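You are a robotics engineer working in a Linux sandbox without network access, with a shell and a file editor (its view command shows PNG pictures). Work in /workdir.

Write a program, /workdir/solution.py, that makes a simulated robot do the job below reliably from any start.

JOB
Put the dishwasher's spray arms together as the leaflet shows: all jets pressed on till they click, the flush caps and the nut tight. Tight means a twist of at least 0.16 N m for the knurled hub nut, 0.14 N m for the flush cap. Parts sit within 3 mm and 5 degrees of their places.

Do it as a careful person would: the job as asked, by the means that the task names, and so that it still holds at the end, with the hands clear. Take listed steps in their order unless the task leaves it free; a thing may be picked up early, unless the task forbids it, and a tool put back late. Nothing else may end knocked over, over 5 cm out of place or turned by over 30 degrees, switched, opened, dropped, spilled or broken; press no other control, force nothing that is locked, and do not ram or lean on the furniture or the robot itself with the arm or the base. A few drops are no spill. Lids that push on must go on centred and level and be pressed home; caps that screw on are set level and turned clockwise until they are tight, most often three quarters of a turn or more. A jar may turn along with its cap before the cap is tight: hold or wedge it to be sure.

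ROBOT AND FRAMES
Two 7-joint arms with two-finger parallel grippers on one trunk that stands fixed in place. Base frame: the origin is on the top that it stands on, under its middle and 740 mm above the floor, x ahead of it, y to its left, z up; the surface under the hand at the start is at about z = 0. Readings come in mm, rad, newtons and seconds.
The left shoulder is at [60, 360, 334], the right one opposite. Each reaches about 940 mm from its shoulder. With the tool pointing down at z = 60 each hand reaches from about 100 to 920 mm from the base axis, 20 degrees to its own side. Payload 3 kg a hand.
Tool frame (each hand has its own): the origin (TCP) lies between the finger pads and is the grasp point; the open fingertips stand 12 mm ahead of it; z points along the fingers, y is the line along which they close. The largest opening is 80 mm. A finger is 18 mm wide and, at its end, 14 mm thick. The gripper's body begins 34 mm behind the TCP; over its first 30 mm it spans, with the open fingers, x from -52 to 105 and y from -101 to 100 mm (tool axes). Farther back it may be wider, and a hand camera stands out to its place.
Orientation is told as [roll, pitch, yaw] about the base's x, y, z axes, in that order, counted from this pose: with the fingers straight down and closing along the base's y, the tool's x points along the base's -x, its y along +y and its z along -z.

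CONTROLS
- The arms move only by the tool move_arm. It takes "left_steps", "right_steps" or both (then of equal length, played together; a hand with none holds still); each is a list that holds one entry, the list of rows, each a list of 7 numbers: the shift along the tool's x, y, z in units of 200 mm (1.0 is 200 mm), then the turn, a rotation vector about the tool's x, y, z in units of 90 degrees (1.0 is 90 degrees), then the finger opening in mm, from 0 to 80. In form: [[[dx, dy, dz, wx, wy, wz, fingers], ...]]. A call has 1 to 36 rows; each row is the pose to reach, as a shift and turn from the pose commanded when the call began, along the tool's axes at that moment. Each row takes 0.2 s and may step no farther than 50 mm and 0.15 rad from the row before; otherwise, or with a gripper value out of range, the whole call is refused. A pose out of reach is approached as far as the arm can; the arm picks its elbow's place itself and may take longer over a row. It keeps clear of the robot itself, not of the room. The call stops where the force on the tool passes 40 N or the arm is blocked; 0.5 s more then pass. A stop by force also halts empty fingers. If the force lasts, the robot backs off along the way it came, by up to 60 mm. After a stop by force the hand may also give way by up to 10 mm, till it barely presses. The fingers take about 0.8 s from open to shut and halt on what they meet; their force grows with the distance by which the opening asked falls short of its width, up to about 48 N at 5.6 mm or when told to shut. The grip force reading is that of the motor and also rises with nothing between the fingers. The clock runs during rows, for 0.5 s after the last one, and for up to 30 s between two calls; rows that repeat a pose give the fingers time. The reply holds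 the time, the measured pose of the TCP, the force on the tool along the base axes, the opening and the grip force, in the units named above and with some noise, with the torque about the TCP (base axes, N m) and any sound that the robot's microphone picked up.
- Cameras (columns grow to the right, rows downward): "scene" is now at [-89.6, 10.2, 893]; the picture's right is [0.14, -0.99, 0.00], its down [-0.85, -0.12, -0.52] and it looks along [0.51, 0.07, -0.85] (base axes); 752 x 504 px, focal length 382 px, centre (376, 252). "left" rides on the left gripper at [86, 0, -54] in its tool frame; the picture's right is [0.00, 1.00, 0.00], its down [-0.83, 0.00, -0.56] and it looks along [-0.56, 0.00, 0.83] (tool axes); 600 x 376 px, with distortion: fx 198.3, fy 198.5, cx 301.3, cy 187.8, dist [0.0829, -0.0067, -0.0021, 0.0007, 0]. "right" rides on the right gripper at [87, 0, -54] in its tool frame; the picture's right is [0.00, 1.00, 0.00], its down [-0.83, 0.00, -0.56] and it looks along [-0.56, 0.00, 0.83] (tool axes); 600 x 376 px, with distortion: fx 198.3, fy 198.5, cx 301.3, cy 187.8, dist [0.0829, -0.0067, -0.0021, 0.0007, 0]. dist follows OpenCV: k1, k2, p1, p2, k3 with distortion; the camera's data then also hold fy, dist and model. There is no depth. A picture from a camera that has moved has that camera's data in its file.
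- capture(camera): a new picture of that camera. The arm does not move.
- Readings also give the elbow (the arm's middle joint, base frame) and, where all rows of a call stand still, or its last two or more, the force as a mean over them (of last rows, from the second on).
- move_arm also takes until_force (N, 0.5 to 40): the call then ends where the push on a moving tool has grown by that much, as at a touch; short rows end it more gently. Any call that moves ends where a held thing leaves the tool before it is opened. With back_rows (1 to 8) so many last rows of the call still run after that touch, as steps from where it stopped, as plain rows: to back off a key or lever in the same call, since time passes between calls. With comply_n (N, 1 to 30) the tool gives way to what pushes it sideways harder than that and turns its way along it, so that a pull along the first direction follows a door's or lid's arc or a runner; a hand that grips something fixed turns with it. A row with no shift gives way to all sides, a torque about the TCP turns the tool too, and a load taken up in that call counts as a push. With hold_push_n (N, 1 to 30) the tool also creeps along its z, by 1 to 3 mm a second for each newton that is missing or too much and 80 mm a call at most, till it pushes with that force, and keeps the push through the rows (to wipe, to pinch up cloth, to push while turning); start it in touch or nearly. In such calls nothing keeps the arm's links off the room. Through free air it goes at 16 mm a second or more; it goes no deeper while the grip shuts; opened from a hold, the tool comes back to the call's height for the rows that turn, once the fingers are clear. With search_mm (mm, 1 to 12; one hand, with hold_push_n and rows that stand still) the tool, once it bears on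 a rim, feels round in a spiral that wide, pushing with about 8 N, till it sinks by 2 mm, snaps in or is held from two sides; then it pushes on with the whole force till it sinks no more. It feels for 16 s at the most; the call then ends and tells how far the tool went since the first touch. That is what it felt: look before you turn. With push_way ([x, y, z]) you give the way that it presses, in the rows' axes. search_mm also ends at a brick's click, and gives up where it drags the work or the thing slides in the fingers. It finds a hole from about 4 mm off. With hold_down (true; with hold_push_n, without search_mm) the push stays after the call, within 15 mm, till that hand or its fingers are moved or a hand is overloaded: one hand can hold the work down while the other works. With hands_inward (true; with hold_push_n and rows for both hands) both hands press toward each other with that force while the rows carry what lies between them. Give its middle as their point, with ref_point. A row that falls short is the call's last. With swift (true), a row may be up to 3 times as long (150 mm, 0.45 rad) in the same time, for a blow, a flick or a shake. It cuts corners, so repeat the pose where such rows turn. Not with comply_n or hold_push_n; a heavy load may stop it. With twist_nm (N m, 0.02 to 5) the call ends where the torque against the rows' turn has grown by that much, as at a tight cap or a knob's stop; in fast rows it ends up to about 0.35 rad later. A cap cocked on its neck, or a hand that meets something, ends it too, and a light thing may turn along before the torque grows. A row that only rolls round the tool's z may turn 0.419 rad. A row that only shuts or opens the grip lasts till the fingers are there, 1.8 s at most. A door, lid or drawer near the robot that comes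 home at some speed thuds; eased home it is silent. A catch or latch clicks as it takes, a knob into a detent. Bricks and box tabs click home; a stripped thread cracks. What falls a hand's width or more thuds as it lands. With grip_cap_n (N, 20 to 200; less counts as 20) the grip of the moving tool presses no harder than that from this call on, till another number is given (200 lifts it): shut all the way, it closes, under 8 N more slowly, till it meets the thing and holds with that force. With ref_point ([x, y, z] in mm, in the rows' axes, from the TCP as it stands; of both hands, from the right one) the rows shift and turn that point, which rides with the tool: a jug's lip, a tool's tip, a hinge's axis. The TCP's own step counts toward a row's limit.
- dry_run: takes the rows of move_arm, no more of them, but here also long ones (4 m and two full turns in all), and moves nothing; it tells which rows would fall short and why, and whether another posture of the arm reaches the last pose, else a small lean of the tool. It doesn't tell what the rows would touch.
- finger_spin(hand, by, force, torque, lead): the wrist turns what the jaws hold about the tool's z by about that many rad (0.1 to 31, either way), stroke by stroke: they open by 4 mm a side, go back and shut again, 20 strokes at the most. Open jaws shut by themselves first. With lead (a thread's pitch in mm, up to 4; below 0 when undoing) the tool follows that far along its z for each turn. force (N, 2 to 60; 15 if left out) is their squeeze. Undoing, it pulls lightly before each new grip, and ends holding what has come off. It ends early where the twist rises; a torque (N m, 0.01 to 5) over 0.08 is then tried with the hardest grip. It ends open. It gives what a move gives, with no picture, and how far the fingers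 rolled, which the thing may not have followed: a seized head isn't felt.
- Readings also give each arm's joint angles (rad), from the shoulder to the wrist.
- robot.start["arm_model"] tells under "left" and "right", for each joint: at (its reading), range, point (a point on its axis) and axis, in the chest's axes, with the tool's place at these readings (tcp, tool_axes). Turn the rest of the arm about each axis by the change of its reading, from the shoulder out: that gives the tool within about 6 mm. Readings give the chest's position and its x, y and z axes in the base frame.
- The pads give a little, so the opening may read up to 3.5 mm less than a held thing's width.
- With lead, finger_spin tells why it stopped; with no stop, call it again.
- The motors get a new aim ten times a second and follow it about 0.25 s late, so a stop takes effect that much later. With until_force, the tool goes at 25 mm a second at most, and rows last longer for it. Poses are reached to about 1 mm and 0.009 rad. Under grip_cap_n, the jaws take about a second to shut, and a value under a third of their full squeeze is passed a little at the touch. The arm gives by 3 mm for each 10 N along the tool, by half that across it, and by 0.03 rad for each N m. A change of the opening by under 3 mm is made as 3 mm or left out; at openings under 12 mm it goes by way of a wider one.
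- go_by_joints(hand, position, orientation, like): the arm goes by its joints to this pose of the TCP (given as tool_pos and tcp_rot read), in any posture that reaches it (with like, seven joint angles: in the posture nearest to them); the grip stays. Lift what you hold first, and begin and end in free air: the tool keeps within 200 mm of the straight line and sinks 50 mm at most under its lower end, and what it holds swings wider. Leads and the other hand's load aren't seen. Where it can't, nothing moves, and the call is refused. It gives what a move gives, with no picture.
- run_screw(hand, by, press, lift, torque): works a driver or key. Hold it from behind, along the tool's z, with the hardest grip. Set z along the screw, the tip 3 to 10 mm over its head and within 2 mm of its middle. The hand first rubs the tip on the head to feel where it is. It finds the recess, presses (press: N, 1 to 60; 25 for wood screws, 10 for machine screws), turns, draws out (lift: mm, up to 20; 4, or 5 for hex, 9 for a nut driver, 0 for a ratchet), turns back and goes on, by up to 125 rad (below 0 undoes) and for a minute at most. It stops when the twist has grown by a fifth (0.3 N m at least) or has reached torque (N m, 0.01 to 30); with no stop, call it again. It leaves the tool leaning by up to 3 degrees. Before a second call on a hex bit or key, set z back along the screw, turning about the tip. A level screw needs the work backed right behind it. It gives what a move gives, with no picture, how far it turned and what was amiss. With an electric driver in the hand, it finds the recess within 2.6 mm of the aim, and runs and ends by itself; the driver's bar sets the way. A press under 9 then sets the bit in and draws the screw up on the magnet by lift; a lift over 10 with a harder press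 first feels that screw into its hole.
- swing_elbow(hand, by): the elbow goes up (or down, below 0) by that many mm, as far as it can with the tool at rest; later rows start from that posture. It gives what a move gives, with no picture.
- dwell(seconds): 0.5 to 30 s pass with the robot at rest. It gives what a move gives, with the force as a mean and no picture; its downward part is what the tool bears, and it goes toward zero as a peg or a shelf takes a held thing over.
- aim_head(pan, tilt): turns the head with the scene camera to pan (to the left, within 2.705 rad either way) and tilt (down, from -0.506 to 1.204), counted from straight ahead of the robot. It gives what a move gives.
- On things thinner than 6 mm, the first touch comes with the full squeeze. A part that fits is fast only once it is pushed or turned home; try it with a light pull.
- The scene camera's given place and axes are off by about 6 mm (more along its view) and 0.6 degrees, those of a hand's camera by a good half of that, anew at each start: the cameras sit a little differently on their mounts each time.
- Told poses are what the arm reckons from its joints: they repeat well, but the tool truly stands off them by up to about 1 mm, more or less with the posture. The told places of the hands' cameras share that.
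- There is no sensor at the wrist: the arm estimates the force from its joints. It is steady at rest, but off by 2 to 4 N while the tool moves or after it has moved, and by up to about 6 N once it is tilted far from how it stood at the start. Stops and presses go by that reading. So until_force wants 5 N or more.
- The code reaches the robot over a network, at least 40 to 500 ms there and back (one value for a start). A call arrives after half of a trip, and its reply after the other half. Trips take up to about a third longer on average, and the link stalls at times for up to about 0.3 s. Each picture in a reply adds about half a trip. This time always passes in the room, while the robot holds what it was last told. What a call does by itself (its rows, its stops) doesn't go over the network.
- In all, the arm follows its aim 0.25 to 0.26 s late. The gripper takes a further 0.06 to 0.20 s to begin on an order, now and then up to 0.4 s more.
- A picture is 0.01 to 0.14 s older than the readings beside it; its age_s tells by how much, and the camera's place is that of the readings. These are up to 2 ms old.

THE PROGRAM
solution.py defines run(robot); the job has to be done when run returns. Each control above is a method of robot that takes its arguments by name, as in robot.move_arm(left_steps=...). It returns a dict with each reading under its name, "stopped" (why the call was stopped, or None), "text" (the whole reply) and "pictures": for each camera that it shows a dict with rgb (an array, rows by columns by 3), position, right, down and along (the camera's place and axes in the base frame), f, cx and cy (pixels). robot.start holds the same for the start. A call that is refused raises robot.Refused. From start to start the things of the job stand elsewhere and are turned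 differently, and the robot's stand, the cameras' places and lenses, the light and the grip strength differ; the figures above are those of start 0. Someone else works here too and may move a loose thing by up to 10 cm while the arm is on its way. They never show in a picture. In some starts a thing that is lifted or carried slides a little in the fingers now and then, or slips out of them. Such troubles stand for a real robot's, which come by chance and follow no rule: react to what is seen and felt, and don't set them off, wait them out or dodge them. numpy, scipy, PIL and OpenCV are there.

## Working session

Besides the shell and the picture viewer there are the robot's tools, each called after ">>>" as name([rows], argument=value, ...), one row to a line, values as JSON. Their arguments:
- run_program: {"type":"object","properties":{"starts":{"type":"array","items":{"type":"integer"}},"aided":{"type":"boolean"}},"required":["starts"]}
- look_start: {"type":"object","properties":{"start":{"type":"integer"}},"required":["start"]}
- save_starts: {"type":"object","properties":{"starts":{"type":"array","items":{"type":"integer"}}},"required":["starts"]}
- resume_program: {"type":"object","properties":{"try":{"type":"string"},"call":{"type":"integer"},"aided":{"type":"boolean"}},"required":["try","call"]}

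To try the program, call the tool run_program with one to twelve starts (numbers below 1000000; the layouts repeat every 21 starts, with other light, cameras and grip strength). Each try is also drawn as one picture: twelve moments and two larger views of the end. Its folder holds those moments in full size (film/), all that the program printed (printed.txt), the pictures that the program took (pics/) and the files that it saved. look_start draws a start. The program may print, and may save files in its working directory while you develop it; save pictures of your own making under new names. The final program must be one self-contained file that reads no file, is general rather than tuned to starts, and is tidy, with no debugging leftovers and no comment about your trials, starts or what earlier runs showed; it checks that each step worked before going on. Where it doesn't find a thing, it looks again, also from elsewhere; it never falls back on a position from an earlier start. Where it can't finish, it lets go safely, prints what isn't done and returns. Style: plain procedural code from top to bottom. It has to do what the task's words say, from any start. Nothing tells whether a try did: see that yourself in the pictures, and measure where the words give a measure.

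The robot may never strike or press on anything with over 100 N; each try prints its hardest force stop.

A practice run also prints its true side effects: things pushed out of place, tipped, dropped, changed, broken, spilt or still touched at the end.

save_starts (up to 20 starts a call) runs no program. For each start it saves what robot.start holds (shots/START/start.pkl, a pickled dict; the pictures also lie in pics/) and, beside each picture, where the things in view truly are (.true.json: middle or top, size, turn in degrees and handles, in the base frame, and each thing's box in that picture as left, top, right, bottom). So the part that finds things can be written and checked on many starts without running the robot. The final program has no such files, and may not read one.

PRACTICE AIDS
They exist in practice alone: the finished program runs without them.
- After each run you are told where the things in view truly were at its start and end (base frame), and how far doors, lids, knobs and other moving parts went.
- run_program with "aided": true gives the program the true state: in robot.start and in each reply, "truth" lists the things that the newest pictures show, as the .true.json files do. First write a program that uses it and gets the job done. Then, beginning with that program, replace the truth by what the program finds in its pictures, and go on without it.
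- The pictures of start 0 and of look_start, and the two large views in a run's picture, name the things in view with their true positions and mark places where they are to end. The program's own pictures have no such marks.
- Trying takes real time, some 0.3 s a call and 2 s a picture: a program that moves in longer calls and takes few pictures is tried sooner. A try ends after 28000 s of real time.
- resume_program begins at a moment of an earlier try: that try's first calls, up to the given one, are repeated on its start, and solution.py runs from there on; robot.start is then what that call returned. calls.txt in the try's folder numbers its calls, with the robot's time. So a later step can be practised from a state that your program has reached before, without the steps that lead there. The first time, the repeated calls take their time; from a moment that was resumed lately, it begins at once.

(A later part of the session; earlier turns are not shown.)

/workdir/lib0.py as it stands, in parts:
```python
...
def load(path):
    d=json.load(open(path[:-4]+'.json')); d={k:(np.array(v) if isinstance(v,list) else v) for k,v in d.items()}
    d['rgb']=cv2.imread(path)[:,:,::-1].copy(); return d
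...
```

```bash
cd /workdir; cat src/20_motion.py; cat src/dbg.py; tail -n 80 solution.py; cat pr.sh mont.py lib0.py
```

```text
# ---------------------------------------------------------------- moving

def note(reply):
    state["reply"] = reply
    return reply


def tool(hand):
    """The hand's measured place and its angles (yaw, pitch, roll)."""
    return np.array(state["reply"][hand + "_tool_pos"], float), np.array(state["reply"][hand + "_tcp_rot"][::-1], float)


def opening(hand):
    return state["reply"][hand + "_gripper_width"]


def push(hand):
    return state["reply"][hand + "_wrist_force"][2]


def send(robot, hand, rows, **options):
    """Plays rows of (shift, turn) in the tool's axes at the opening last asked for."""
    steps = [[*(np.asarray(shift) / 200).tolist(), *(np.asarray(turn) / (np.pi / 2)).tolist(), float(state[hand]["width"])]
             for shift, turn in rows]
    return note(robot.move_arm(**{hand + "_steps": [steps]}, **options))


def stay(robot, hand, count=1, **options):
    return send(robot, hand, [(np.zeros(3), np.zeros(3))] * count, **options)


def fingers(robot, hand, width, **options):
    state[hand]["width"] = width
    return stay(robot, hand, **options)


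def follow(robot, hand, path, stride=45.0, **options):
    """Moves in straight lines through the poses (place, angles) of the path."""
    poses = [tool(hand)]
    for place, angles in path:
        (start, turned), place, angles = poses[-1], np.asarray(place, float), np.asarray(angles, float)
        count = max(1, int(np.ceil(max(np.linalg.norm(place - start) / stride, np.abs(angles - turned).sum() / 0.14))))
        poses += [(start + (place - start) * k / count, turned + (angles - turned) * k / count) for k in range(1, count + 1)]
    for first in range(1, len(poses), 34):
        place, angles = tool(hand)
        axes = attitude(*angles)
        rows = [(axes.T @ (p - place), Rotation.from_matrix(axes.T @ attitude(*a)).as_rotvec()) for p, a in poses[first:first + 34]]
        reply = send(robot, hand, rows, **options)
        if reply["stopped"]:
            break
    return reply


def go(robot, hand, place, angles, **options):
    return follow(robot, hand, [(place, angles)], **options)


def settle(robot, hand, place, angles, within=0.4, tries=4):
    """Goes to a pose and corrects what the joints' friction leaves over."""
    for _ in range(tries):
        go(robot, hand, place, angles)
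        error = tool(hand)[0] - place
        if np.hypot(error[0], error[1]) < within and abs(error[2]) < 2 * within:
            break


def look(robot, hand):
    """A new picture of the hand's camera."""
    pic = camera(robot.capture(camera=hand)["pictures"][hand], state[hand]["mount"])
    place, angles = tool(hand)
    hide_gripper(pic, place, attitude(*angles), opening(hand))
    return pic

KNOWN={'text','t','chest position','chest axes','head pan, tilt','pictures','truth'}
np.set_printoptions(suppress=True,precision=2,linewidth=200)
def show(tag,h):
    r=state['reply']; extra={k:v for k,v in r.items() if k not in KNOWN and not k.startswith(('left','right','stopped in')) and v is not None}
    print(f"{tag:10s} t={r['t']} {h[0]} p={r[h+'_tool_pos']} r={r[h+'_tcp_rot']} F={r[h+'_wrist_force']} T={r[h+'_torque']} w={r[h+'_gripper_width']} gf={r[h+'_gripper_force']}",extra)
def truth(robot,h,names):
    r=robot.capture(camera=h)
    print('    ',' | '.join(f"{t['name']} {t['centre']} {t['yaw']} tilt {t['tilt']} {t['foot_top_z']}" for t in r.get('truth',[]) if any(n in t['name'] for n in names)))
    return r.get('truth',[])
def init0(robot):
    note(robot.start)
    state['left']={'width':80,'mount':np.array([0.55,-0.35,-6.8,4.0,-2.8,-3.2])}
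    state['right']={'width':80,'mount':np.array([-3.4,-0.2,-6.7,-4.8,-1,8.3])}
MARKS=[(s,NIPPLE_TOP,2.8) for s in WASH_NIPPLES]+[(s,NECK_TOP,7.9) for s in NECKS]
def A(yaw=0,pitch=0,roll=0): return np.radians([yaw,pitch,roll])
def grey(pic): return np.log(pic['rgb'].mean(2)+8)
def xpick(robot,h,foot,rings,sign,tip,width,yaw=0,**kw):
    state[h]['width']=width
    p=tool(h)[0]
    follow(robot,h,[(at_height(p,110),tool(h)[1]),(at_height(foot,110),A(yaw)),(at_height(foot,foot[2]+80),A(yaw))])
    pic=look(robot,h); f,sh=outline(pic,foot,rings,grey(pic),sign); print('outline',f,sh)
    settle(robot,h,f+(tip+TIP)*UP,A(yaw)); show('at',h)
    off=tool(h)[0]-f
    fingers(robot,h,0,**kw); show('shut',h); look(robot,h)
    go(robot,h,at_height(f,110),A(yaw)); look(robot,h)
    return off
def xarm(robot,h,s,yaw=0,z=100):
    arm=state.get('arm',np.array([481.5,113,np.radians(92.3)]))
    follow(robot,h,[(at_height(tool(h)[0],110),tool(h)[1]),(along_arm(arm,s,110),A(yaw)),(along_arm(arm,s,z),A(yaw))])
    m=match_row(look(robot,h),MARKS,arm,15) or (arm,[]); print('arm',m[0],np.degrees(m[0][2]),len(m[1])); state['arm']=m[0]
    return m[0]
def xjet(robot,h,foot,yaw=0):
    state[h]['width']=32
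    follow(robot,h,[(at_height(tool(h)[0],110),tool(h)[1]),(at_height(foot,110),A(yaw)),(at_height(foot,foot[2]+80),A(yaw))])
    pic=look(robot,h); b=find_bores(pic,foot,foot[2]+17,8,2.3); print('dot',b); f=b[0]-17*UP
    settle(robot,h,f+(2.5+TIP)*UP,A(yaw)); off=tool(h)[0]-f
    fingers(robot,h,0); show('shut',h)
    go(robot,h,at_height(f,110),A(yaw))
    return off
def xhold(robot,h,s):
    arm=xarm(robot,h,s*0.9,yaw=-88 if s>0 else 92)
    state[h]['width']=54
    a=A(np.degrees(arm[2])-(180 if s>0 else 0))
    go(robot,h,along_arm(arm,s,60),a); settle(robot,h,along_arm(arm,s,14.5),a); fingers(robot,h,0); show('hold',h)
def xover(robot,h,s,off):
    arm=state['arm']; n=at_height(arm,55.5)+s*unit(arm[2]-np.pi/2)
    go(robot,h,at_height(n,125),A())
    b=find_bores(look(robot,h),n,55.5,8,2.8); print('nipple',b,n); n=b[0]
    settle(robot,h,n+[off[0],0,off[2]+2],A()); show('over',h)
    pic=look(robot,h); f,sh=outline(pic,foot,rings,grey(pic),sign); print('outline',f,sh)
    settle(robot,h,f+(tip+TIP)*UP,A(yaw)); show('at',h)
    off=tool(h)[0]-f
    fingers(robot,h,0,**kw); show('shut',h); look(robot,h)
    go(robot,h,at_height(f,110),A(yaw)); look(robot,h)
    return off
def xarm(robot,h,s,yaw=0,z=100):
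    arm=state.get('arm',np.array([481.5,113,np.radians(92.3)]))
    follow(robot,h,[(at_height(tool(h)[0],110),tool(h)[1]),(along_arm(arm,s,110),A(yaw)),(along_arm(arm,s,z),A(yaw))])
    m=match_row(look(robot,h),MARKS,arm,15) or (arm,[]); print('arm',m[0],np.degrees(m[0][2]),len(m[1])); state['arm']=m[0]
    return m[0]
def xjet(robot,h,foot,yaw=0):
    state[h]['width']=32
    follow(robot,h,[(at_height(tool(h)[0],110),tool(h)[1]),(at_height(foot,110),A(yaw)),(at_height(foot,foot[2]+80),A(yaw))])
    pic=look(robot,h); b=find_bores(pic,foot,foot[2]+17,8,2.3); print('dot',b); f=b[0]-17*UP
    settle(robot,h,f+(2.5+TIP)*UP,A(yaw)); off=tool(h)[0]-f
    fingers(robot,h,0); show('shut',h)
    go(robot,h,at_height(f,110),A(yaw))
    return off
def xhold(robot,h,s):
    arm=xarm(robot,h,s*0.9,yaw=-88 if s>0 else 92)
    state[h]['width']=54
    a=A(np.degrees(arm[2])-(180 if s>0 else 0))
    go(robot,h,along_arm(arm,s,60),a); settle(robot,h,along_arm(arm,s,14.5),a); fingers(robot,h,0); show('hold',h)
def xover(robot,h,s,off):
    arm=state['arm']; n=at_height(arm,55.5)+s*unit(arm[2]-np.pi/2)
    go(robot,h,at_height(n,125),A())
    b=find_bores(look(robot,h),n,55.5,8,2.8); print('nipple',b,n); n=b[0]
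    settle(robot,h,n+[off[0],0,off[2]+2],A()); show('over',h)
def roll(robot,h,by,per=0.41,**kw):
    n=int(np.ceil(abs(by)/per)); return send(robot,h,[(np.zeros(3),[0,0,by*k/n]) for k in range(1,n+1)],**kw)
def run(robot):
    init0(robot); h='right'; L='left'
    state['arm']=np.array([482.5,108,np.radians(92.3)])
    go(robot,h,[480,-100,150],A())
    xhold(robot,'left',180)
    arm=xarm(robot,h,0,z=110)
    state[h]['width']=48
    settle(robot,h,at_height(arm,53+3+12),A()); show('at nut',h); print(state['reply']["right joints allow a turn about the tool's z of"])
    roll(robot,h,-1.5); show('back',h)
    fingers(robot,h,0,grip_cap_n=20); show('shut',h)
    roll(robot,h,2.8,twist_nm=0.25); show('stroke',h)
    roll(robot,h,0.4,per=0.05); show('slip20',h)
    fingers(robot,h,48); show('open',h)
    fingers(robot,h,0,grip_cap_n=200); show('shut',h)
    for i in range(6):
        roll(robot,h,0.04); show('creep',h)
    fingers(robot,h,48); show('open',h)
    truth(robot,h,['nut','wash arm'])
    go(robot,h,at_height(tool(h)[0],120),tool(h)[1])
    go(robot,h,along_arm(arm,-208,120),A())
    settle(robot,h,along_arm(arm,-208,20+3+12),A()); show('at cap',h)
    fingers(robot,h,0)
    roll(robot,h,1.0,per=0.03,twist_nm=0.3); show('slow',h); truth(robot,h,['cap'])
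    for i in range(6):
        roll(robot,h,0.04); show('creep',h)
    fingers(robot,h,48); show('open',h); truth(robot,h,['cap'])
    go(robot,h,at_height(tool(h)[0],120),tool(h)[1])
    fingers(robot,L,54); go(robot,L,at_height(tool(L)[0],120),tool(L)[1])
    off=xjet(robot,L,np.array([510.2,527.7,4]))
    xhold(robot,h,-175)
    xarm(robot,L,0,z=125)
    xover(robot,L,-124,off)
    stay(robot,L,12,hold_push_n=28,search_mm=3); show('search',L); show('holder',h); print(state['reply']['left_mean force'])
    truth(robot,L,['arm','red'])
    fingers(robot,L,32); go(robot,L,at_height(tool(L)[0],120),A()); truth(robot,L,['arm','red'])
    off=xjet(robot,L,np.array([567.8,529.8,4]))
    xover(robot,L,-72,off)
    stay(robot,L,12,hold_push_n=28,search_mm=3); show('search',L); show('holder',h); print(state['reply']['left_mean force'])
    truth(robot,L,['arm','white'])
    fingers(robot,L,32); go(robot,L,at_height(tool(L)[0],120),A()); truth(robot,L,['arm','white'])
    off=xjet(robot,L,np.array([346.7,455,4]))
    xover(robot,L,124,off)
    for i in range(22):
        send(robot,L,[([0,0,1.5],np.zeros(3))]); r=state['reply']; print(r['left_tool_pos'],r['left_wrist_force'],'|',r['right_tcp_rot'],r['right_torque'],r['right_wrist_force'],r['right_gripper_width'],r.get('heard'))
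        if i%4==3: truth(robot,L,['rinse arm'])
        if push(L)>30 or 'heard' in state['reply']: break
    truth(robot,L,['arm','red'])
    go(robot,L,tool(L)[0]+[0,0,6],A(),stride=2)
    fingers(robot,L,32); go(robot,L,at_height(tool(L)[0],120),A()); truth(robot,L,['arm','red'])
#!/bin/bash
grep -vE '^(left_|right_|chest|head pan|t: |left joints|right joints)' "$1/printed.txt" | sed -E "s/'stopped in row [0-9]+ \([a-z]+ hand\)': '[^']*'//; s/; the commanded pose is now the measured one//g" | cut -c1-${2:-260}
import sys,cv2,numpy as np
# mont.py out cols scale [crop x0,y0,x1,y1|-] files...
out,cols,sc,crop=sys.argv[1],int(sys.argv[2]),float(sys.argv[3]),sys.argv[4]
ims=[]
for f in sys.argv[5:]:
    im=cv2.imread(f)
    if crop!='-':
        x0,y0,x1,y1=map(int,crop.split(',')); im=im[y0:y1,x0:x1]
    im=cv2.resize(im,None,fx=sc,fy=sc,interpolation=cv2.INTER_CUBIC)
    im=(255*np.clip(im/max(60,np.percentile(im,99.5)),0,1)**0.75).astype('u1')
    cv2.putText(im,'/'.join(f.split('/')[-3::2]),(3,14),0,0.45,(0,255,255),1)
    ims.append(im)
h=max(i.shape[0] for i in ims); w=max(i.shape[1] for i in ims)
ims=[cv2.copyMakeBorder(i,0,h-i.shape[0],0,w-i.shape[1],0) for i in ims]
while len(ims)%cols: ims.append(ims[0]*0)
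cv2.imwrite(out,np.vstack([np.hstack(ims[k:k+cols]) for k in range(0,len(ims),cols)]))
import numpy as np, cv2, json, pickle
def load(path):
    d=json.load(open(path[:-4]+'.json')); d={k:(np.array(v) if isinstance(v,list) else v) for k,v in d.items()}
    d['rgb']=cv2.imread(path)[:,:,::-1].copy(); return d
def K(p): return np.array([[p['f'],0,p['cx']],[0,p.get('fy',p['f']),p['cy']],[0,0,1.]])
def Rm(p): return np.array([p['right'],p['down'],p['along']],float)
def ray(p,uv):
    uv=np.array(uv,float).reshape(-1,1,2)
    n=cv2.undistortPoints(uv,K(p),np.array(p.get('dist',np.zeros(5)),float)).reshape(-1,2)
    d=np.c_[n,np.ones(len(n))]@Rm(p); return d/np.linalg.norm(d,axis=1)[:,None]
def onz(p,uv,z):
    d=ray(p,uv); return p['position']+d*((z-p['position'][2])/d[:,2])[:,None]
def proj(p,X):
    X=np.array(X,float); c=(X.reshape(-1,3)-p['position'])@Rm(p).T
    x,y=c[:,0]/c[:,2],c[:,1]/c[:,2]; k1,k2,p1,p2,k3=p.get('dist',np.zeros(5))
    r2=x*x+y*y; g=1+k1*r2+k2*r2*r2+k3*r2**3
    u=x*g+2*p1*x*y+p2*(r2+2*x*x); v=y*g+p1*(r2+2*y*y)+2*p2*x*y
    return np.stack([p['f']*u+p['cx'],p.get('fy',p['f'])*v+p['cy']],-1).reshape(X.shape[:-1]+(2,))
def tri(obs):
    A=np.zeros((3,3)); b=np.zeros(3)
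    for p,uv in obs:
        d=ray(p,uv)[0]; M=np.eye(3)-np.outer(d,d); A+=M; b+=M@p['position']
    return np.linalg.solve(A,b)
```

View /workdir/start0/pics/000_scene.png

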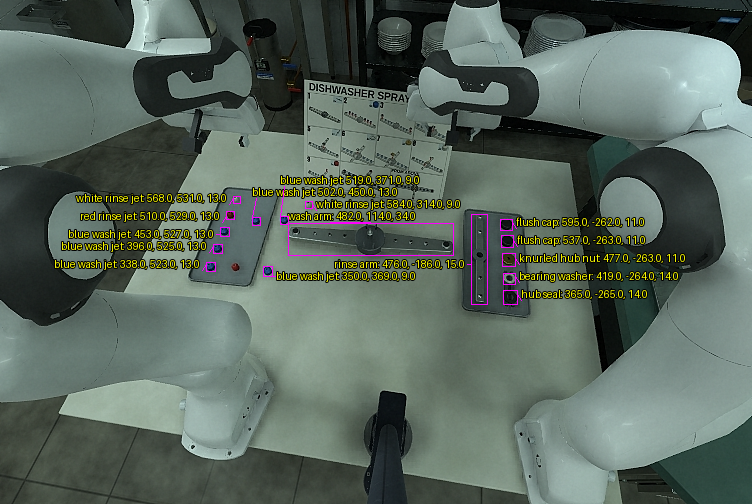

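```bash
cd /workdir; ls runs/009_start0 runs/009_start0/film; cat runs/009_start0/calls.txt | tail -n 100 | cut -c1-150; ./pr.sh runs/009_start0 | tail -n 70; ls shots/0 shots/0/pics; cat shots/0/pics/*scene*.true.json | head -c 3000
```

```text
runs/009_start0:
calls.txt
film
film.png
pics
printed.txt
solution.py

runs/009_start0/film:
00_522s.png
01_522s.png
02_550s.png
03_550s.png
04_581s.png
05_581s.png
06_628s.png
07_628s.png
08_666s.png
09_666s.png
10_669s.png
11_669s.png
157 495.7 s finger_spin
158 495.8 s capture
159 521.4 s finger_spin
160 521.5 s capture
161 522.2 s move_arm
162 523.6 s move_arm
163 525.3 s move_arm
164 529.1 s move_arm
165 529.1 s capture
166 531.5 s move_arm
167 532.4 s move_arm
168 533.2 s move_arm
169 534.8 s move_arm
170 536.8 s move_arm
171 536.8 s capture
172 539.2 s move_arm
173 540.0 s move_arm
174 540.7 s move_arm
175 541.5 s move_arm
176 542.9 s move_arm
177 544.6 s move_arm
178 547.0 s move_arm
179 549.1 s move_arm
180 550.1 s move_arm
181 551.8 s move_arm
182 552.6 s move_arm
183 553.4 s move_arm
184 554.1 s move_arm
185 554.9 s move_arm
186 555.7 s move_arm
187 556.6 s move_arm
188 557.6 s move_arm
189 557.6 s capture
190 558.6 s move_arm
191 561.6 s move_arm
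192 562.5 s move_arm
193 563.3 s move_arm
194 565.0 s move_arm
195 569.2 s move_arm
196 569.3 s capture
197 570.1 s move_arm
198 570.8 s move_arm
199 571.6 s move_arm
200 572.4 s move_arm
201 573.1 s move_arm
202 573.9 s move_arm
203 574.8 s move_arm
204 574.9 s capture
205 575.9 s move_arm
206 576.8 s move_arm
207 578.0 s move_arm
208 581.4 s move_arm
209 581.4 s capture
210 582.4 s move_arm
211 583.2 s move_arm
212 583.9 s move_arm
213 584.7 s move_arm
214 585.9 s move_arm
215 587.0 s move_arm
216 591.2 s move_arm
217 591.2 s capture
218 593.5 s move_arm
219 594.3 s move_arm
220 595.0 s move_arm
221 595.8 s move_arm
222 596.6 s move_arm
223 598.2 s move_arm
224 601.2 s move_arm
225 601.2 s capture
226 603.2 s move_arm
227 603.3 s capture
228 604.1 s move_arm
229 604.8 s move_arm
230 605.6 s move_arm
231 606.3 s move_arm
232 627.7 s move_arm
233 627.8 s capture
234 629.6 s move_arm
235 630.5 s move_arm
236 630.6 s capture
237 633.7 s move_arm
238 633.8 s capture
239 634.8 s move_arm
240 635.5 s move_arm
241 636.3 s move_arm
242 637.4 s move_arm
243 638.6 s move_arm
244 641.5 s move_arm
245 641.5 s capture
246 642.4 s move_arm
247 643.1 s move_arm
248 643.9 s move_arm
249 644.6 s move_arm
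250 665.6 s move_arm
251 665.6 s capture
252 667.6 s move_arm
253 668.5 s move_arm
254 668.6 s capture
255 669.4 s move_arm
256 669.4 s capture
arm [481.94 107.24   1.6 ] 91.80704281945671 4
hold       t=534.8 l p=[475.8, 287.3, 15.2] r=[0.002, 0.0, -1.539] F=[-0.9, 0.3, 2.0] T=[0.0, 0.13, -0.04] w=40.8 gf=48.2 {}
arm [482.1  108.26   1.61] 91.97990685384599 6
at nut     t=541.5 r p=[482.6, 109.1, 68.0] r=[0.0, -0.002, 0.003] F=[-0.2, -1.7, 1.3] T=[0.12, 0.08, -0.09] w=47.8 gf=0.0 {}
[1.571, -5.061]
back       t=542.9 r p=[482.7, 108.4, 68.0] r=[-0.002, 0.005, 1.506] F=[3.0, -0.2, 1.6] T=[0.04, 0.36, -0.08] w=47.8 gf=0.0 {}
shut       t=544.6 r p=[482.7, 108.2, 67.8] r=[-0.002, 0.005, 1.501] F=[1.0, 0.8, 2.5] T=[0.0, 0.32, -0.07] w=33.2 gf=18.7 {}
stroke     t=547.0 r p=[482.4, 108.2, 67.8] r=[0.0, 0.002, -1.299] F=[1.3, -0.7, 0.4] T=[0.12, 0.28, -0.02] w=32.8 gf=15.9 {}
slip20     t=549.1 r p=[482.2, 108.5, 67.8] r=[-0.003, 0.0, -1.642] F=[-0.1, -0.6, 1.3] T=[0.13, -0.04, -0.03] w=33.6 gf=18.0 {}
open       t=550.1 r p=[482.2, 108.5, 67.8] r=[-0.003, 0.0, -1.642] F=[-0.2, -0.6, 1.4] T=[0.11, -0.03, -0.1] w=48.4 gf=0.0 {}
shut       t=551.8 r p=[482.2, 108.5, 67.7] r=[-0.003, 0.0, -1.642] F=[0.5, -1.1, 1.9] T=[0.11, 0.0, -0.1] w=33.2 gf=48.0 {}
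creep      t=552.6 r p=[482.3, 108.5, 67.8] r=[-0.003, -0.002, -1.644] F=[0.9, -0.7, 0.9] T=[0.16, 0.02, 0.14] w=33.2 gf=47.6 {}
creep      t=553.4 r p=[482.2, 108.5, 67.8] r=[-0.003, 0.0, -1.646] F=[-0.7, -1.2, 1.3] T=[0.13, -0.01, 0.08] w=33.0 gf=47.9 {}
creep      t=554.1 r p=[482.2, 108.5, 67.7] r=[-0.003, 0.0, -1.646] F=[0.4, -0.7, 0.9] T=[0.14, -0.07, 0.08] w=33.0 gf=47.8 {}
creep      t=554.9 r p=[482.2, 108.5, 67.7] r=[-0.003, 0.0, -1.646] F=[-0.6, -0.5, 0.9] T=[0.13, -0.01, 0.04] w=33.0 gf=47.2 {}
creep      t=555.7 r p=[482.2, 108.5, 67.7] r=[-0.003, 0.0, -1.646] F=[-0.9, -0.9, 0.8] T=[0.13, -0.05, 0.05] w=33.2 gf=47.9 {}
creep      t=556.6 r p=[482.2, 108.5, 67.7] r=[-0.003, -0.002, -1.646] F=[-1.1, -0.9, 1.4] T=[0.09, -0.09, 0.02] w=33.2 gf=47.4 {}
open       t=557.6 r p=[482.2, 108.7, 67.7] r=[0.005, 0.002, -1.646] F=[0.2, -0.3, 0.2] T=[0.09, 0.05, -0.09] w=48.0 gf=0.1 {}
     wash arm [482.0, 108.0, 34.0] -88.0 tilt 0 [0.0, 68.0] | knurled hub nut [482.0, 108.0, 59.0] -89.0 tilt 0 [52.0, 66.0]
at cap     t=563.3 r p=[489.5, -99.4, 35.0] r=[-0.002, 0.0, 0.0] F=[2.5, -0.9, -0.1] T=[0.11, 0.23, -0.13] w=48.0 gf=0.1 {}
slow       t=569.2 r p=[489.1, -99.7, 35.0] r=[-0.002, -0.008, -0.274] F=[1.8, -0.8, 0.5] T=[0.24, 0.37, -0.16] w=30.8 gf=48.0 {'stopped': 'stopped in row 11 (right hand): the torque grew by the amount asked'}
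     flush cap [489.0, -100.0, 27.0] -75.0 tilt 0 [20.0, 34.0] | flush cap [596.0, -268.0, 11.0] -89.0 tilt 0 [4.0, 18.0]
creep      t=570.1 r p=[488.7, -99.6, 34.9] r=[0.0, -0.009, -0.305] F=[0.7, -0.1, 1.5] T=[0.04, 0.32, -0.05] w=30.8 gf=48.2 {}
creep      t=570.8 r p=[488.5, -99.6, 34.8] r=[0.0, -0.008, -0.351] F=[0.5, -0.7, -0.1] T=[0.12, 0.26, 0.12] w=30.8 gf=48.3 {}
creep      t=571.6 r p=[488.5, -99.6, 34.8] r=[0.0, -0.007, -0.389] F=[0.4, -1.4, 0.0] T=[0.16, 0.12, 0.1] w=30.8 gf=47.9 {}
creep      t=572.4 r p=[488.3, -99.6, 34.8] r=[0.0, -0.007, -0.425] F=[-0.3, -1.8, 1.8] T=[0.32, 0.08, 0.04] w=30.8 gf=48.1 {}
creep      t=573.1 r p=[488.5, -99.6, 34.8] r=[-0.002, -0.007, -0.468] F=[1.4, -1.4, 0.6] T=[0.29, 0.36, 0.14] w=30.8 gf=48.0 {}
creep      t=573.9 r p=[488.5, -99.6, 34.8] r=[-0.002, -0.007, -0.503] F=[0.8, -0.6, 1.2] T=[0.11, 0.09, 0.11] w=30.8 gf=48.1 {}
open       t=574.8 r p=[488.4, -99.6, 34.8] r=[-0.002, -0.007, -0.512] F=[1.5, -1.2, 0.8] T=[0.27, 0.26, -0.09] w=47.6 gf=0.0 {}
     flush cap [488.0, -100.0, 27.0] -87.0 tilt 0 [20.0, 34.0] | flush cap [596.0, -268.0, 11.0] -89.0 tilt 0 [4.0, 18.0]
dot [array([509.76, 527.5 ,  21.  ])]
shut       t=585.9 l p=[509.3, 527.8, 17.7] r=[-0.002, 0.0, -0.004] F=[-0.5, -0.8, -0.2] T=[0.01, -0.03, -0.08] w=17.2 gf=48.4 {}
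arm [481.5  108.85   1.6 ] 91.59009864060926 3
hold       t=598.2 r p=[486.1, -66.9, 14.3] r=[-0.005, -0.001, 1.601] F=[-0.4, -1.2, 1.0] T=[-0.14, -0.02, 0.21] w=41.2 gf=47.9 {}
arm [480.35 107.13   1.6 ] 91.43687073039322 7
nipple [array([356.93, 103.4 ,  55.5 ])] [356.38 104.02  55.5 ]
over       t=606.3 l p=[437.6, 106.4, 124.4] r=[0.002, -0.002, 0.002] F=[-0.1, 0.9, -0.2] T=[-0.18, 0.07, -0.15] w=17.2 gf=48.1 {}
search     t=627.7 l p=[440.5, 106.0, 58.9] r=[0.005, -0.005, 0.0] F=[-1.2, 3.3, 6.9] T=[-0.15, 0.03, 0.01] w=17.2 gf=47.8 {'the left tool went since the first touch': [2.6, -0.6, -1.6]}
holder     t=627.7 r p=[486.8, -67.2, 13.9] r=[-0.004, -0.002, 1.586] F=[3.4, -0.4, -0.5] T=[-0.06, 0.17, -0.5] w=41.2 gf=47.8 {'the left tool went since the first touch': [2.6, -0.6, -1.6]}
[-1.98, -0.35, 6.26]
     wash arm [487.0, 109.0, 34.0] -90.0 tilt 0 [0.0, 68.0] | rinse arm [486.0, 109.0, 45.0] -89.0 tilt 5 [20.0, 69.0] | red rinse jet [442.0, 106.0, 54.0] -87.0 tilt 4 [44.0, 63.0] | red rinse jet [347.0, 456.0, 13.0] 53.0 tilt 0 [4.0, 21.0]
     wash arm [485.0, 109.0, 34.0] -90.0 tilt 0 [0.0, 68.0] | rinse arm [486.0, 109.0, 43.0] -89.0 tilt 0 [32.0, 55.0] | red rinse jet [441.0, 106.0, 56.0] -85.0 tilt 0 [48.0, 65.0] | red rinse jet [347.0, 456.0, 13.0] 53.0 tilt 0 [4.0, 21.0]
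dot [array([567.52, 529.73,  21.  ])]
shut       t=637.4 l p=[567.8, 529.7, 18.1] r=[0.003, -0.002, -0.003] F=[-1.0, 0.1, 1.3] T=[-0.12, -0.09, -0.12] w=17.2 gf=48.1 {}
nipple [array([410.8 , 106.74,  55.5 ])] [408.37 105.33  55.5 ]
over       t=644.6 l p=[415.4, 126.3, 121.4] r=[0.0, 0.002, -0.002] F=[-1.1, 0.2, 0.5] T=[-0.09, 0.07, -0.02] w=17.2 gf=48.3 {}
search     t=665.6 l p=[412.5, 125.5, 63.4] r=[-0.009, -0.005, -0.007] F=[-1.3, -2.9, 5.9] T=[-0.13, -0.1, -0.04] w=17.2 gf=47.8 {'the left tool went since the first touch': [-2.4, 0.2, -0.6]}
holder     t=665.6 r p=[486.5, -66.3, 13.9] r=[-0.004, -0.002, 1.601] F=[0.7, -0.4, 0.7] T=[-0.26, 0.33, -0.13] w=41.2 gf=47.9 {'the left tool went since the first touch': [-2.4, 0.2, -0.6]}
[-1.22, -0.14, 6.31]
     wash arm [483.0, 109.0, 34.0] -89.0 tilt 0 [0.0, 68.0] | rinse arm [483.0, 109.0, 44.0] -89.0 tilt 4 [24.0, 64.0] | white rinse jet [584.0, 314.0, 9.0] 49.0 tilt 0 [0.0, 17.0] | white rinse jet [413.0, 126.0, 58.0] -88.0 tilt 1 [49.0, 67.0]
     wash arm [482.0, 109.0, 34.0] -89.0 tilt 0 [0.0, 68.0] | rinse arm [483.0, 109.0, 43.0] -88.0 tilt 0 [32.0, 55.0] | white rinse jet [584.0, 314.0, 9.0] 49.0 tilt 0 [0.0, 17.0] | white rinse jet [368.0, 108.0, 9.0] 11.0 tilt 90 [-3.0, 22.0]
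dot []
Traceback (most recent call last):
  File "solution.py", line 407, in run
    off=xjet(robot,L,np.array([346.7,455,4]))
  File "solution.py", line 350, in xjet
    pic=look(robot,h); b=find_bores(pic,foot,foot[2]+17,8,2.3); print('dot',b); f=b[0]-17*UP
                                                                                  ~^^^
IndexError: list index out of range
shots/0:
pics
start.pkl

shots/0/pics:
000_left.json
000_left.png
000_left.true.json
000_right.json
000_right.png
000_right.true.json
000_scene.json
000_scene.png
000_scene.true.json
{"time_s": 0.0, "things": [{"name": "wash arm", "centre": [482.0, 114.0, 34.0], "size": [456.0, 84.0, 68.0], "yaw": -88.0, "tilt": 0, "foot_top_z": [0.0, 68.0], "box": [288, 223, 453, 255]}, {"name": "hub seal", "centre": [365.0, -265.0, 14.0], "size": [35.0, 35.0, 4.0], "yaw": -89.0, "tilt": 0, "foot_top_z": [12.0, 16.0], "box": [503, 290, 517, 304]}, {"name": "rinse arm", "centre": [476.0, -186.0, 15.0], "size": [40.0, 276.0, 23.0], "yaw": -89.0, "tilt": 0, "foot_top_z": [4.0, 27.0], "box": [471, 214, 487, 304]}, {"name": "bearing washer", "centre": [419.0, -264.0, 14.0], "size": [30.0, 30.0, 4.0], "yaw": -89.0, "tilt": 0, "foot_top_z": [12.0, 16.0], "box": [503, 273, 515, 284]}, {"name": "knurled hub nut", "centre": [477.0, -263.0, 11.0], "size": [34.0, 34.0, 14.0], "yaw": -89.0, "tilt": 0, "foot_top_z": [4.0, 18.0], "box": [502, 253, 515, 266]}, {"name": "blue wash jet", "centre": [338.0, 523.0, 13.0], "size": [21.0, 21.0, 17.0], "yaw": -88.0, "tilt": 0, "foot_top_z": [4.0, 21.0], "box": [206, 262, 215, 271]}, {"name": "blue wash jet", "centre": [350.0, 369.0, 9.0], "size": [21.0, 21.0, 17.0], "yaw": 54.0, "tilt": 0, "foot_top_z": [0.0, 17.0], "box": [263, 266, 272, 276]}, {"name": "blue wash jet", "centre": [396.0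, 525.0, 13.0], "size": [21.0, 21.0, 17.0], "yaw": -88.0, "tilt": 0, "foot_top_z": [4.0, 21.0], "box": [213, 244, 222, 253]}, {"name": "blue wash jet", "centre": [502.0, 450.0, 13.0], "size": [21.0, 21.0, 17.0], "yaw": 107.0, "tilt": 0, "foot_top_z": [4.0, 21.0], "box": [252, 217, 260, 225]}, {"name": "blue wash jet", "centre": [453.0, 527.0, 13.0], "size": [21.0, 21.0, 17.0], "yaw": -88.0, "tilt": 0, "foot_top_z": [4.0, 21.0], "box": [220, 227, 229, 236]}, {"name": "blue wash jet", "centre": [519.0, 371.0, 9.0], "size": [21.0, 21.0, 17.0], "yaw": -4.0, "tilt": 0, "foot_top_z": [0.0, 17.0], "box": [280, 216, 288, 224]}, {"name": "flush cap", "centre": [537.0, -263.0, 11.0], "size": [32.0, 32.0, 14.0], "yaw": -89.0, "tilt": 0, "foot_top_z": [4.0, 18.0], "box": [501, 235, 513, 247]}, {"name": "flush cap", "centre": [595.0, -262.0, 11.0], "size": [32.0, 32.0, 14.0], "yaw": -89.0, "tilt": 0, "foot_top_z": [4.0, 18.0], "box": [500, 219, 512, 230]}, {"name": "red rinse jet", "centre": [510.0, 529.0, 13.0], "size": [18.0, 18.0, 17.0], "yaw": -88.0, "tilt": 0, "foot_top_z": [4.0, 21.0], "box": [226, 211, 234, 219]}, {"name": "white rinse jet", "centre": [584.0, 314.0, 9.0], "size": [18.0, 18.0, 17.0], "yaw": 49.0, "tilt": 0, "foot_top_z": [0.0, 17.0], "box": [305, 201, 312, 208]}, {"name": "white rinse jet", "centre": [568.0, 531.0, 13.0], "size": [18.0, 18.0, 17.0], "yaw": -88.0, "tilt": 0, "foot_top_z": [4.0, 21.0], "box": [233, 196, 240, 203]}]}
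```

View /workdir/runs/009_start0/film.png

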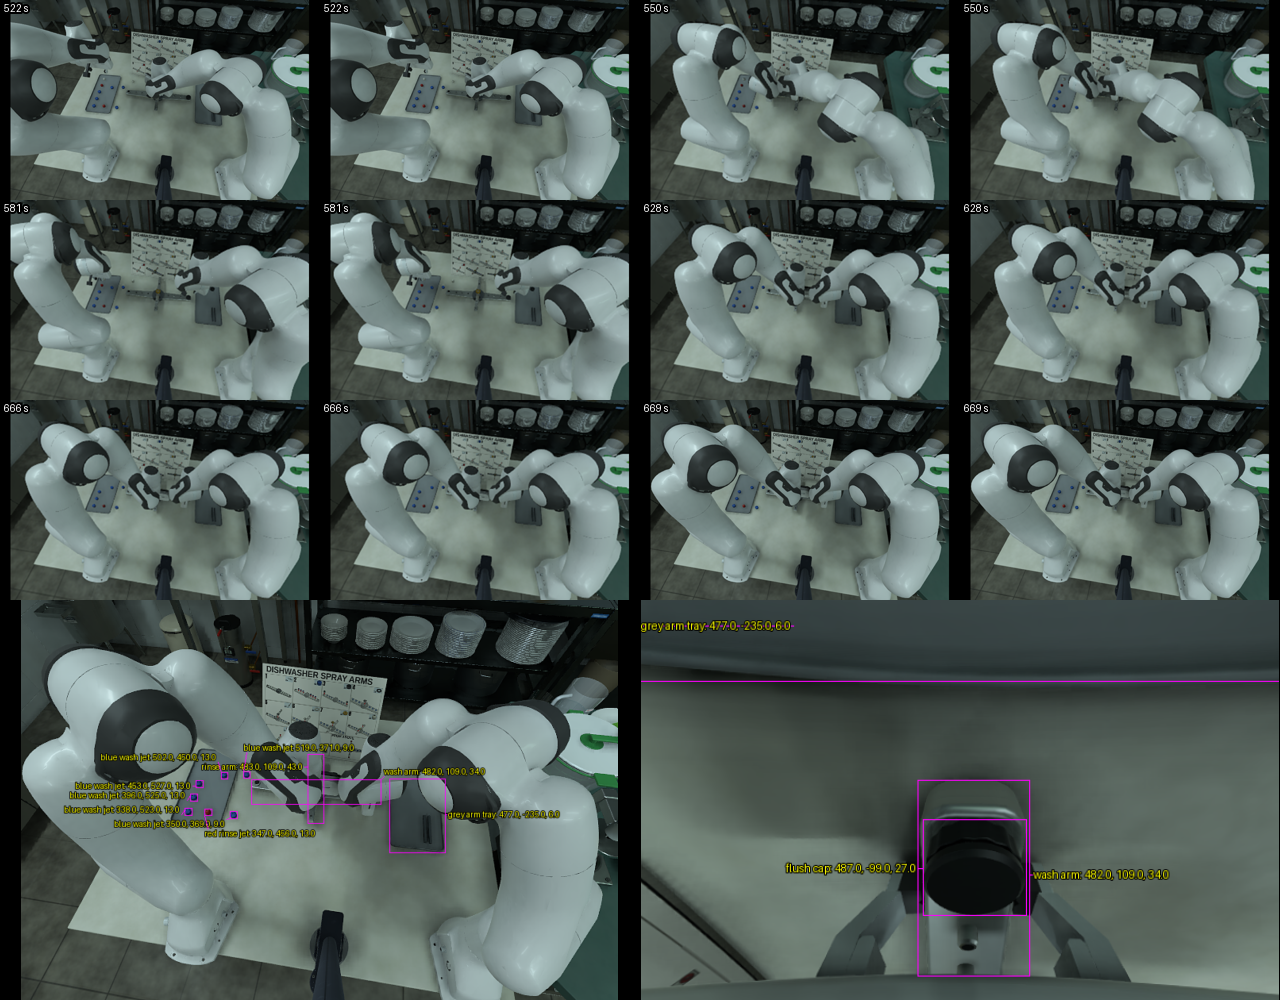

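```bash
cd /workdir; python3 -c "
import pickle,numpy as np
s=pickle.load(open('shots/0/start.pkl','rb'))
print(s.keys())
import pprint; pprint.pprint(s['arm_model'],width=160,compact=True)
print(s['text'])
"; grep -n "fell short\|short\|reach\|clear" runs/009_start0/printed.txt | head; ls v pics start0 start0/pics
```

```text
dict_keys(['stopped', 'text', 't', 'left_tool_pos', 'left_tcp_rot', 'left_wrist_force', 'left_torque', 'left_gripper_width', 'left_gripper_force', 'left_joint angles', 'left_elbow', 'right_tool_pos', 'right_tcp_rot', 'right_wrist_force', 'right_torque', 'right_gripper_width', 'right_gripper_force', 'right_joint angles', 'right_elbow', 'chest position', 'chest axes', 'head pan, tilt', 'pictures', 'arm_model'])
{'left': {'at': [-0.15376, -0.36233, 0.00017, 2.44503, 0.00052, 1.05976, -0.15429],
          'axis': [[0.0, 0.0, -1.0], [-0.1531, 0.9882, 0.0], [0.3503, 0.0543, -0.9351], [-0.1528, 0.9883, 0.0001], [-0.8616, -0.1333, 0.4898],
                   [-0.1531, 0.9882, -0.0003], [0.0008, 0.0005, 1.0]],
          'point': [[60.0, 360.0, 0.0], [60.0, 360.0, 0.0], [-50.7, 342.9, 295.5], [25.6, 354.6, 324.8], [396.3, 412.0, 208.6], [396.3, 412.0, 208.6],
                    [483.2, 425.4, 101.5]],
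          'range': [[-2.86234, 2.86234], [-1.72788, 1.72788], [-2.86234, 2.86234], [0.10472, 3.03687], [-2.86234, 2.86234], [-0.57596, 3.12414],
                    [-3.64774, 2.07694]],
          'slides': [False, False, False, False, False, False, False],
          'tcp': [483.1, 425.4, 1.5],
          'tool_axes': [[-1.0, 0.0006, 0.0008], [0.0006, 1.0, -0.0005], [-0.0008, -0.0005, -1.0]]},
 'right': {'at': [0.43878, 0.30735, 0.07069, 1.75894, -0.02461, 1.07617, 0.51819],
           'axis': [[0.0, 0.0, 1.0], [-0.4249, 0.9053, 0.0], [0.2739, 0.1286, 0.9531], [-0.4848, 0.8744, 0.0214], [0.7648, 0.4356, -0.4748],
                    [-0.495, 0.8689, -0.0003], [0.0001, -0.0002, -1.0]],
           'point': [[60.0, -360.0, 0.0], [60.0, -360.0, 0.0], [146.6, -319.4, 301.2], [215.1, -280.8, 276.3], [543.8, -95.9, 166.6], [543.8, -95.9, 166.6],
                     [620.3, -52.3, 59.6]],
           'range': [[-2.86234, 2.86234], [-1.72788, 1.72788], [-2.86234, 2.86234], [0.10472, 3.03687], [-2.86234, 2.86234], [-0.57596, 3.12414],
                     [-3.64774, 2.07694]],
           'slides': [False, False, False, False, False, False, False],
           'tcp': [620.3, -52.4, -40.4],
           'tool_axes': [[-1.0, 0.0003, -0.0001], [0.0003, 1.0, -0.0002], [0.0001, -0.0002, -1.0]]}}
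t: 0.0
left_tool_pos: [482.9, 425.4, 335.4]
left_tcp_rot: [0.0, 0.0, 0.0]
left_wrist_force: [0.0, 0.0, 0.0]
left_torque: [0.0, 0.0, 0.0]
left_gripper_width: 80.0
left_gripper_force: 0.2
left_joint angles: [-0.154, -0.363, 0.0, 2.445, 0.0, 1.059, -0.154]
left_elbow: [25.8, 355.0, 659.1]
right_tool_pos: [620.4, -52.4, 293.5]
right_tcp_rot: [0.0, 0.0, 0.0]
right_wrist_force: [0.0, 0.0, 0.0]
right_torque: [0.0, 0.0, 0.0]
right_gripper_width: 80.0
right_gripper_force: 0.1
right_joint angles: [0.438, 0.307, 0.072, 1.759, -0.024, 1.077, 0.518]
right_elbow: [214.9, -281.1, 610.1]
chest position: [0.1, -0.1, 334.0]
chest axes: [[1.0, 0.0, 0.0], [0.0, 1.0, 0.0], [0.0, 0.0, 1.0]]
head pan, tilt: [0.145, 1.026]
pics:

start0:
pics

start0/pics:
000_left.json
000_left.png
000_right.json
000_right.png
000_scene.json
000_scene.png

v:
a.png
b.png
c.png
l1.png
l2.png
l3.png
m0.png
m1.png
m2.png
m3.png
```

```bash
cd /workdir; for r in 006 007 008; do echo == $r; ./pr.sh runs/${r}_start0 330 | tail -n 75; done
```

```text
== 006
arm [481.72 107.32   1.6 ] 91.73968716509927 4
hold       t=534.9 l p=[476.1, 287.6, 19.0] r=[0.003, -0.005, -1.534] F=[0.5, 0.1, 1.9] T=[-0.03, 0.02, 0.19] w=40.8 gf=48.2 {}
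arm [481.94 107.82   1.61] 92.01507668184487 6
at nut     t=541.5 r p=[482.1, 107.9, 68.0] r=[-0.002, 0.0, -0.005] F=[1.4, -1.5, 1.4] T=[0.14, 0.24, -0.03] w=47.8 gf=0.0 {}
spin       t=567.5 r p=[482.4, 108.4, 67.1] r=[-0.002, 0.004, 2.381] F=[-0.1, -1.4, 0.7] T=[0.3, 0.06, -0.06] w=50.6 gf=0.0 {'stopped': 'the twist at the wrist rose to the torque asked for', 'fingers rolled': 1.518, 'strokes': 3}
     wash arm [483.0, 108.0, 34.0] -88.0 tilt 0 [0.0, 68.0] | knurled hub nut [483.0, 108.0, 59.0] -89.0 tilt 0 [52.0, 66.0]
tq [-0.06 -0.06 -0.08]
2.368 [0.16 0.25 0.16] [1.1, -0.6, 0.2]      knurled hub nut [483.0, 108.0, 59.0] -89.0 tilt 0 [52.0, 66.0]
2.353 [0.39 0.37 0.39] [1.2, 0.4, 0.3]      knurled hub nut [482.0, 108.0, 59.0] -89.0 tilt 0 [52.0, 66.0]
2.335 [0.51 0.27 0.35] [0.0, -0.1, 5.5]      knurled hub nut [482.0, 108.0, 59.0] -89.0 tilt 0 [52.0, 66.0]
2.312 [0.62 0.52 0.51] [2.6, -0.3, 0.7]      knurled hub nut [482.0, 108.0, 59.0] -89.0 tilt 0 [52.0, 66.0]
tq [-0.11 -0.12 -0.12]
arm [481.29 108.1    1.61] 91.9782390906607 3
at cap     t=602.0 r p=[487.6, -99.6, 35.1] r=[0.0, 0.002, 0.003] F=[1.7, -0.5, 1.8] T=[0.05, 0.23, -0.13] w=47.6 gf=0.2 {}
spin       t=617.5 r p=[487.5, -100.7, 35.1] r=[-0.003, -0.01, 0.354] F=[-0.7, -0.7, 0.5] T=[0.02, 0.05, -0.08] w=48.2 gf=0.0 {'stopped': 'the twist at the wrist rose to the torque asked for', 'fingers rolled': 0.559, 'strokes': 2}
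     wash arm [482.0, 108.0, 34.0] -88.0 tilt 0 [0.0, 68.0] | flush cap [490.0, -100.0, 27.0] -86.0 tilt 0 [20.0, 34.0] | flush cap [596.0, -268.0, 11.0] -89.0 tilt 0 [4.0, 18.0]
tq [-0.24 -0.18 -0.21]
0.332 [-0.07 -0.11 -0.15] [-3.3, -0.3, 4.7]      flush cap [489.0, -100.0, 27.0] -86.0 tilt 0 [20.0, 34.0] | flush cap [596.0, -268.0, 11.0] -89.0 tilt 0 [4.0, 18.0]
0.316 [-0.08 -0.22 -0.2 ] [-0.7, -0.1, 0.1]      flush cap [489.0, -100.0, 27.0] -87.0 tilt 0 [20.0, 34.0] | flush cap [596.0, -268.0, 11.0] -89.0 tilt 0 [4.0, 18.0]
0.295 [0.03 0.06 0.  ] [-1.1, 0.5, -0.7]      flush cap [489.0, -100.0, 27.0] -88.0 tilt 0 [20.0, 34.0] | flush cap [596.0, -268.0, 11.0] -89.0 tilt 0 [4.0, 18.0]
0.274 [0.07 0.07 0.04] [-1.6, -0.1, 0.3]      flush cap [489.0, -100.0, 27.0] -89.0 tilt 0 [20.0, 34.0] | flush cap [596.0, -268.0, 11.0] -89.0 tilt 0 [4.0, 18.0]
0.255 [-0.03  0.03 -0.03] [-1.8, 0.6, 3.6]      flush cap [489.0, -100.0, 27.0] -90.0 tilt 0 [20.0, 34.0] | flush cap [596.0, -268.0, 11.0] -89.0 tilt 0 [4.0, 18.0]
0.246 [0.17 0.15 0.2 ] [-1.2, 0.6, 0.3]      flush cap [489.0, -100.0, 27.0] -90.0 tilt 0 [20.0, 34.0] | flush cap [596.0, -268.0, 11.0] -89.0 tilt 0 [4.0, 18.0]
0.224 [0.46 0.29 0.28] [0.6, 1.7, -1.0]      flush cap [489.0, -100.0, 27.0] -90.0 tilt 0 [20.0, 34.0] | flush cap [596.0, -268.0, 11.0] -89.0 tilt 0 [4.0, 18.0]
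0.208 [0.51 0.32 0.25] [0.1, 2.0, 0.1]      flush cap [489.0, -100.0, 27.0] -90.0 tilt 0 [20.0, 34.0] | flush cap [596.0, -268.0, 11.0] -89.0 tilt 0 [4.0, 18.0]
tq [-0.15 -0.17 -0.17]
== 007
arm [482.02 108.09   1.6 ] 91.85227372788529 6
at nut     t=527.3 r p=[482.0, 108.4, 67.3] r=[0.002, 0.0, 0.002] F=[1.4, -1.5, 2.4] T=[0.32, 0.12, -0.09] w=47.8 gf=0.1 {}
spin       t=555.5 r p=[483.4, 106.8, 66.8] r=[-0.002, -0.001, 0.46] F=[-0.1, 1.5, -0.8] T=[-0.11, 0.06, -0.03] w=50.2 gf=0.1 {'stopped': 'the twist at the wrist rose to the torque asked for', 'fingers rolled': 2.88, 'strokes': 3}
     wash arm [484.0, 107.0, 34.0] -112.0 tilt 0 [0.0, 68.0] | knurled hub nut [484.0, 107.0, 59.0] -109.0 tilt 0 [52.0, 66.0]
dot [array([509.52, 527.4 ,  21.  ])]
shut       t=563.5 l p=[509.5, 527.4, 18.6] r=[0.0, 0.0, 0.0] F=[-0.5, -0.4, -0.5] T=[0.05, -0.01, -0.07] w=17.2 gf=47.8 {}
arm [482.02 108.09   1.6 ] 91.85227372788529 0
nipple [] [358.08 104.09  55.5 ]
Traceback (most recent call last):
  File "solution.py", line 378, in run
    xover(robot,L,-124,off)
    ~~~~~^^^^^^^^^^^^^^^^^^
  File "solution.py", line 363, in xover
    b=find_bores(look(robot,h),n,55.5,8,2.8); print('nipple',b,n); n=b[0]
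                                                                     ~^^^
IndexError: list index out of range
== 008
arm [481.94 107.24   1.6 ] 91.80704281945671 4
hold       t=534.1 l p=[476.1, 287.6, 14.2] r=[0.0, 0.0, -1.541] F=[-0.2, -1.4, 1.2] T=[-0.01, -0.12, -0.12] w=40.8 gf=48.2 {}
arm [482.21 108.41   1.61] 92.01131254825812 6
at nut     t=540.8 r p=[482.3, 108.7, 67.7] r=[0.0, 0.004, -0.002] F=[0.7, -1.7, 1.2] T=[0.12, 0.11, -0.19] w=47.8 gf=0.0 {}
spin       t=561.2 r p=[481.5, 108.9, 67.9] r=[0.0, -0.002, -0.845] F=[2.1, -0.7, 0.3] T=[0.06, 0.37, -0.05] w=51.0 gf=0.0 {'fingers rolled': 3.997, 'strokes': 2}
     wash arm [482.0, 108.0, 34.0] -88.0 tilt 0 [0.0, 68.0] | knurled hub nut [482.0, 108.0, 59.0] -89.0 tilt 0 [52.0, 66.0]
dot []
Traceback (most recent call last):
  File "solution.py", line 378, in run
    off=xjet(robot,L,np.array([510.2,527.7,4]))
  File "solution.py", line 350, in xjet
    pic=look(robot,h); b=find_bores(pic,foot,foot[2]+17,8,2.3); print('dot',b); f=b[0]-17*UP
                                                                                  ~^^^
IndexError: list index out of range
```

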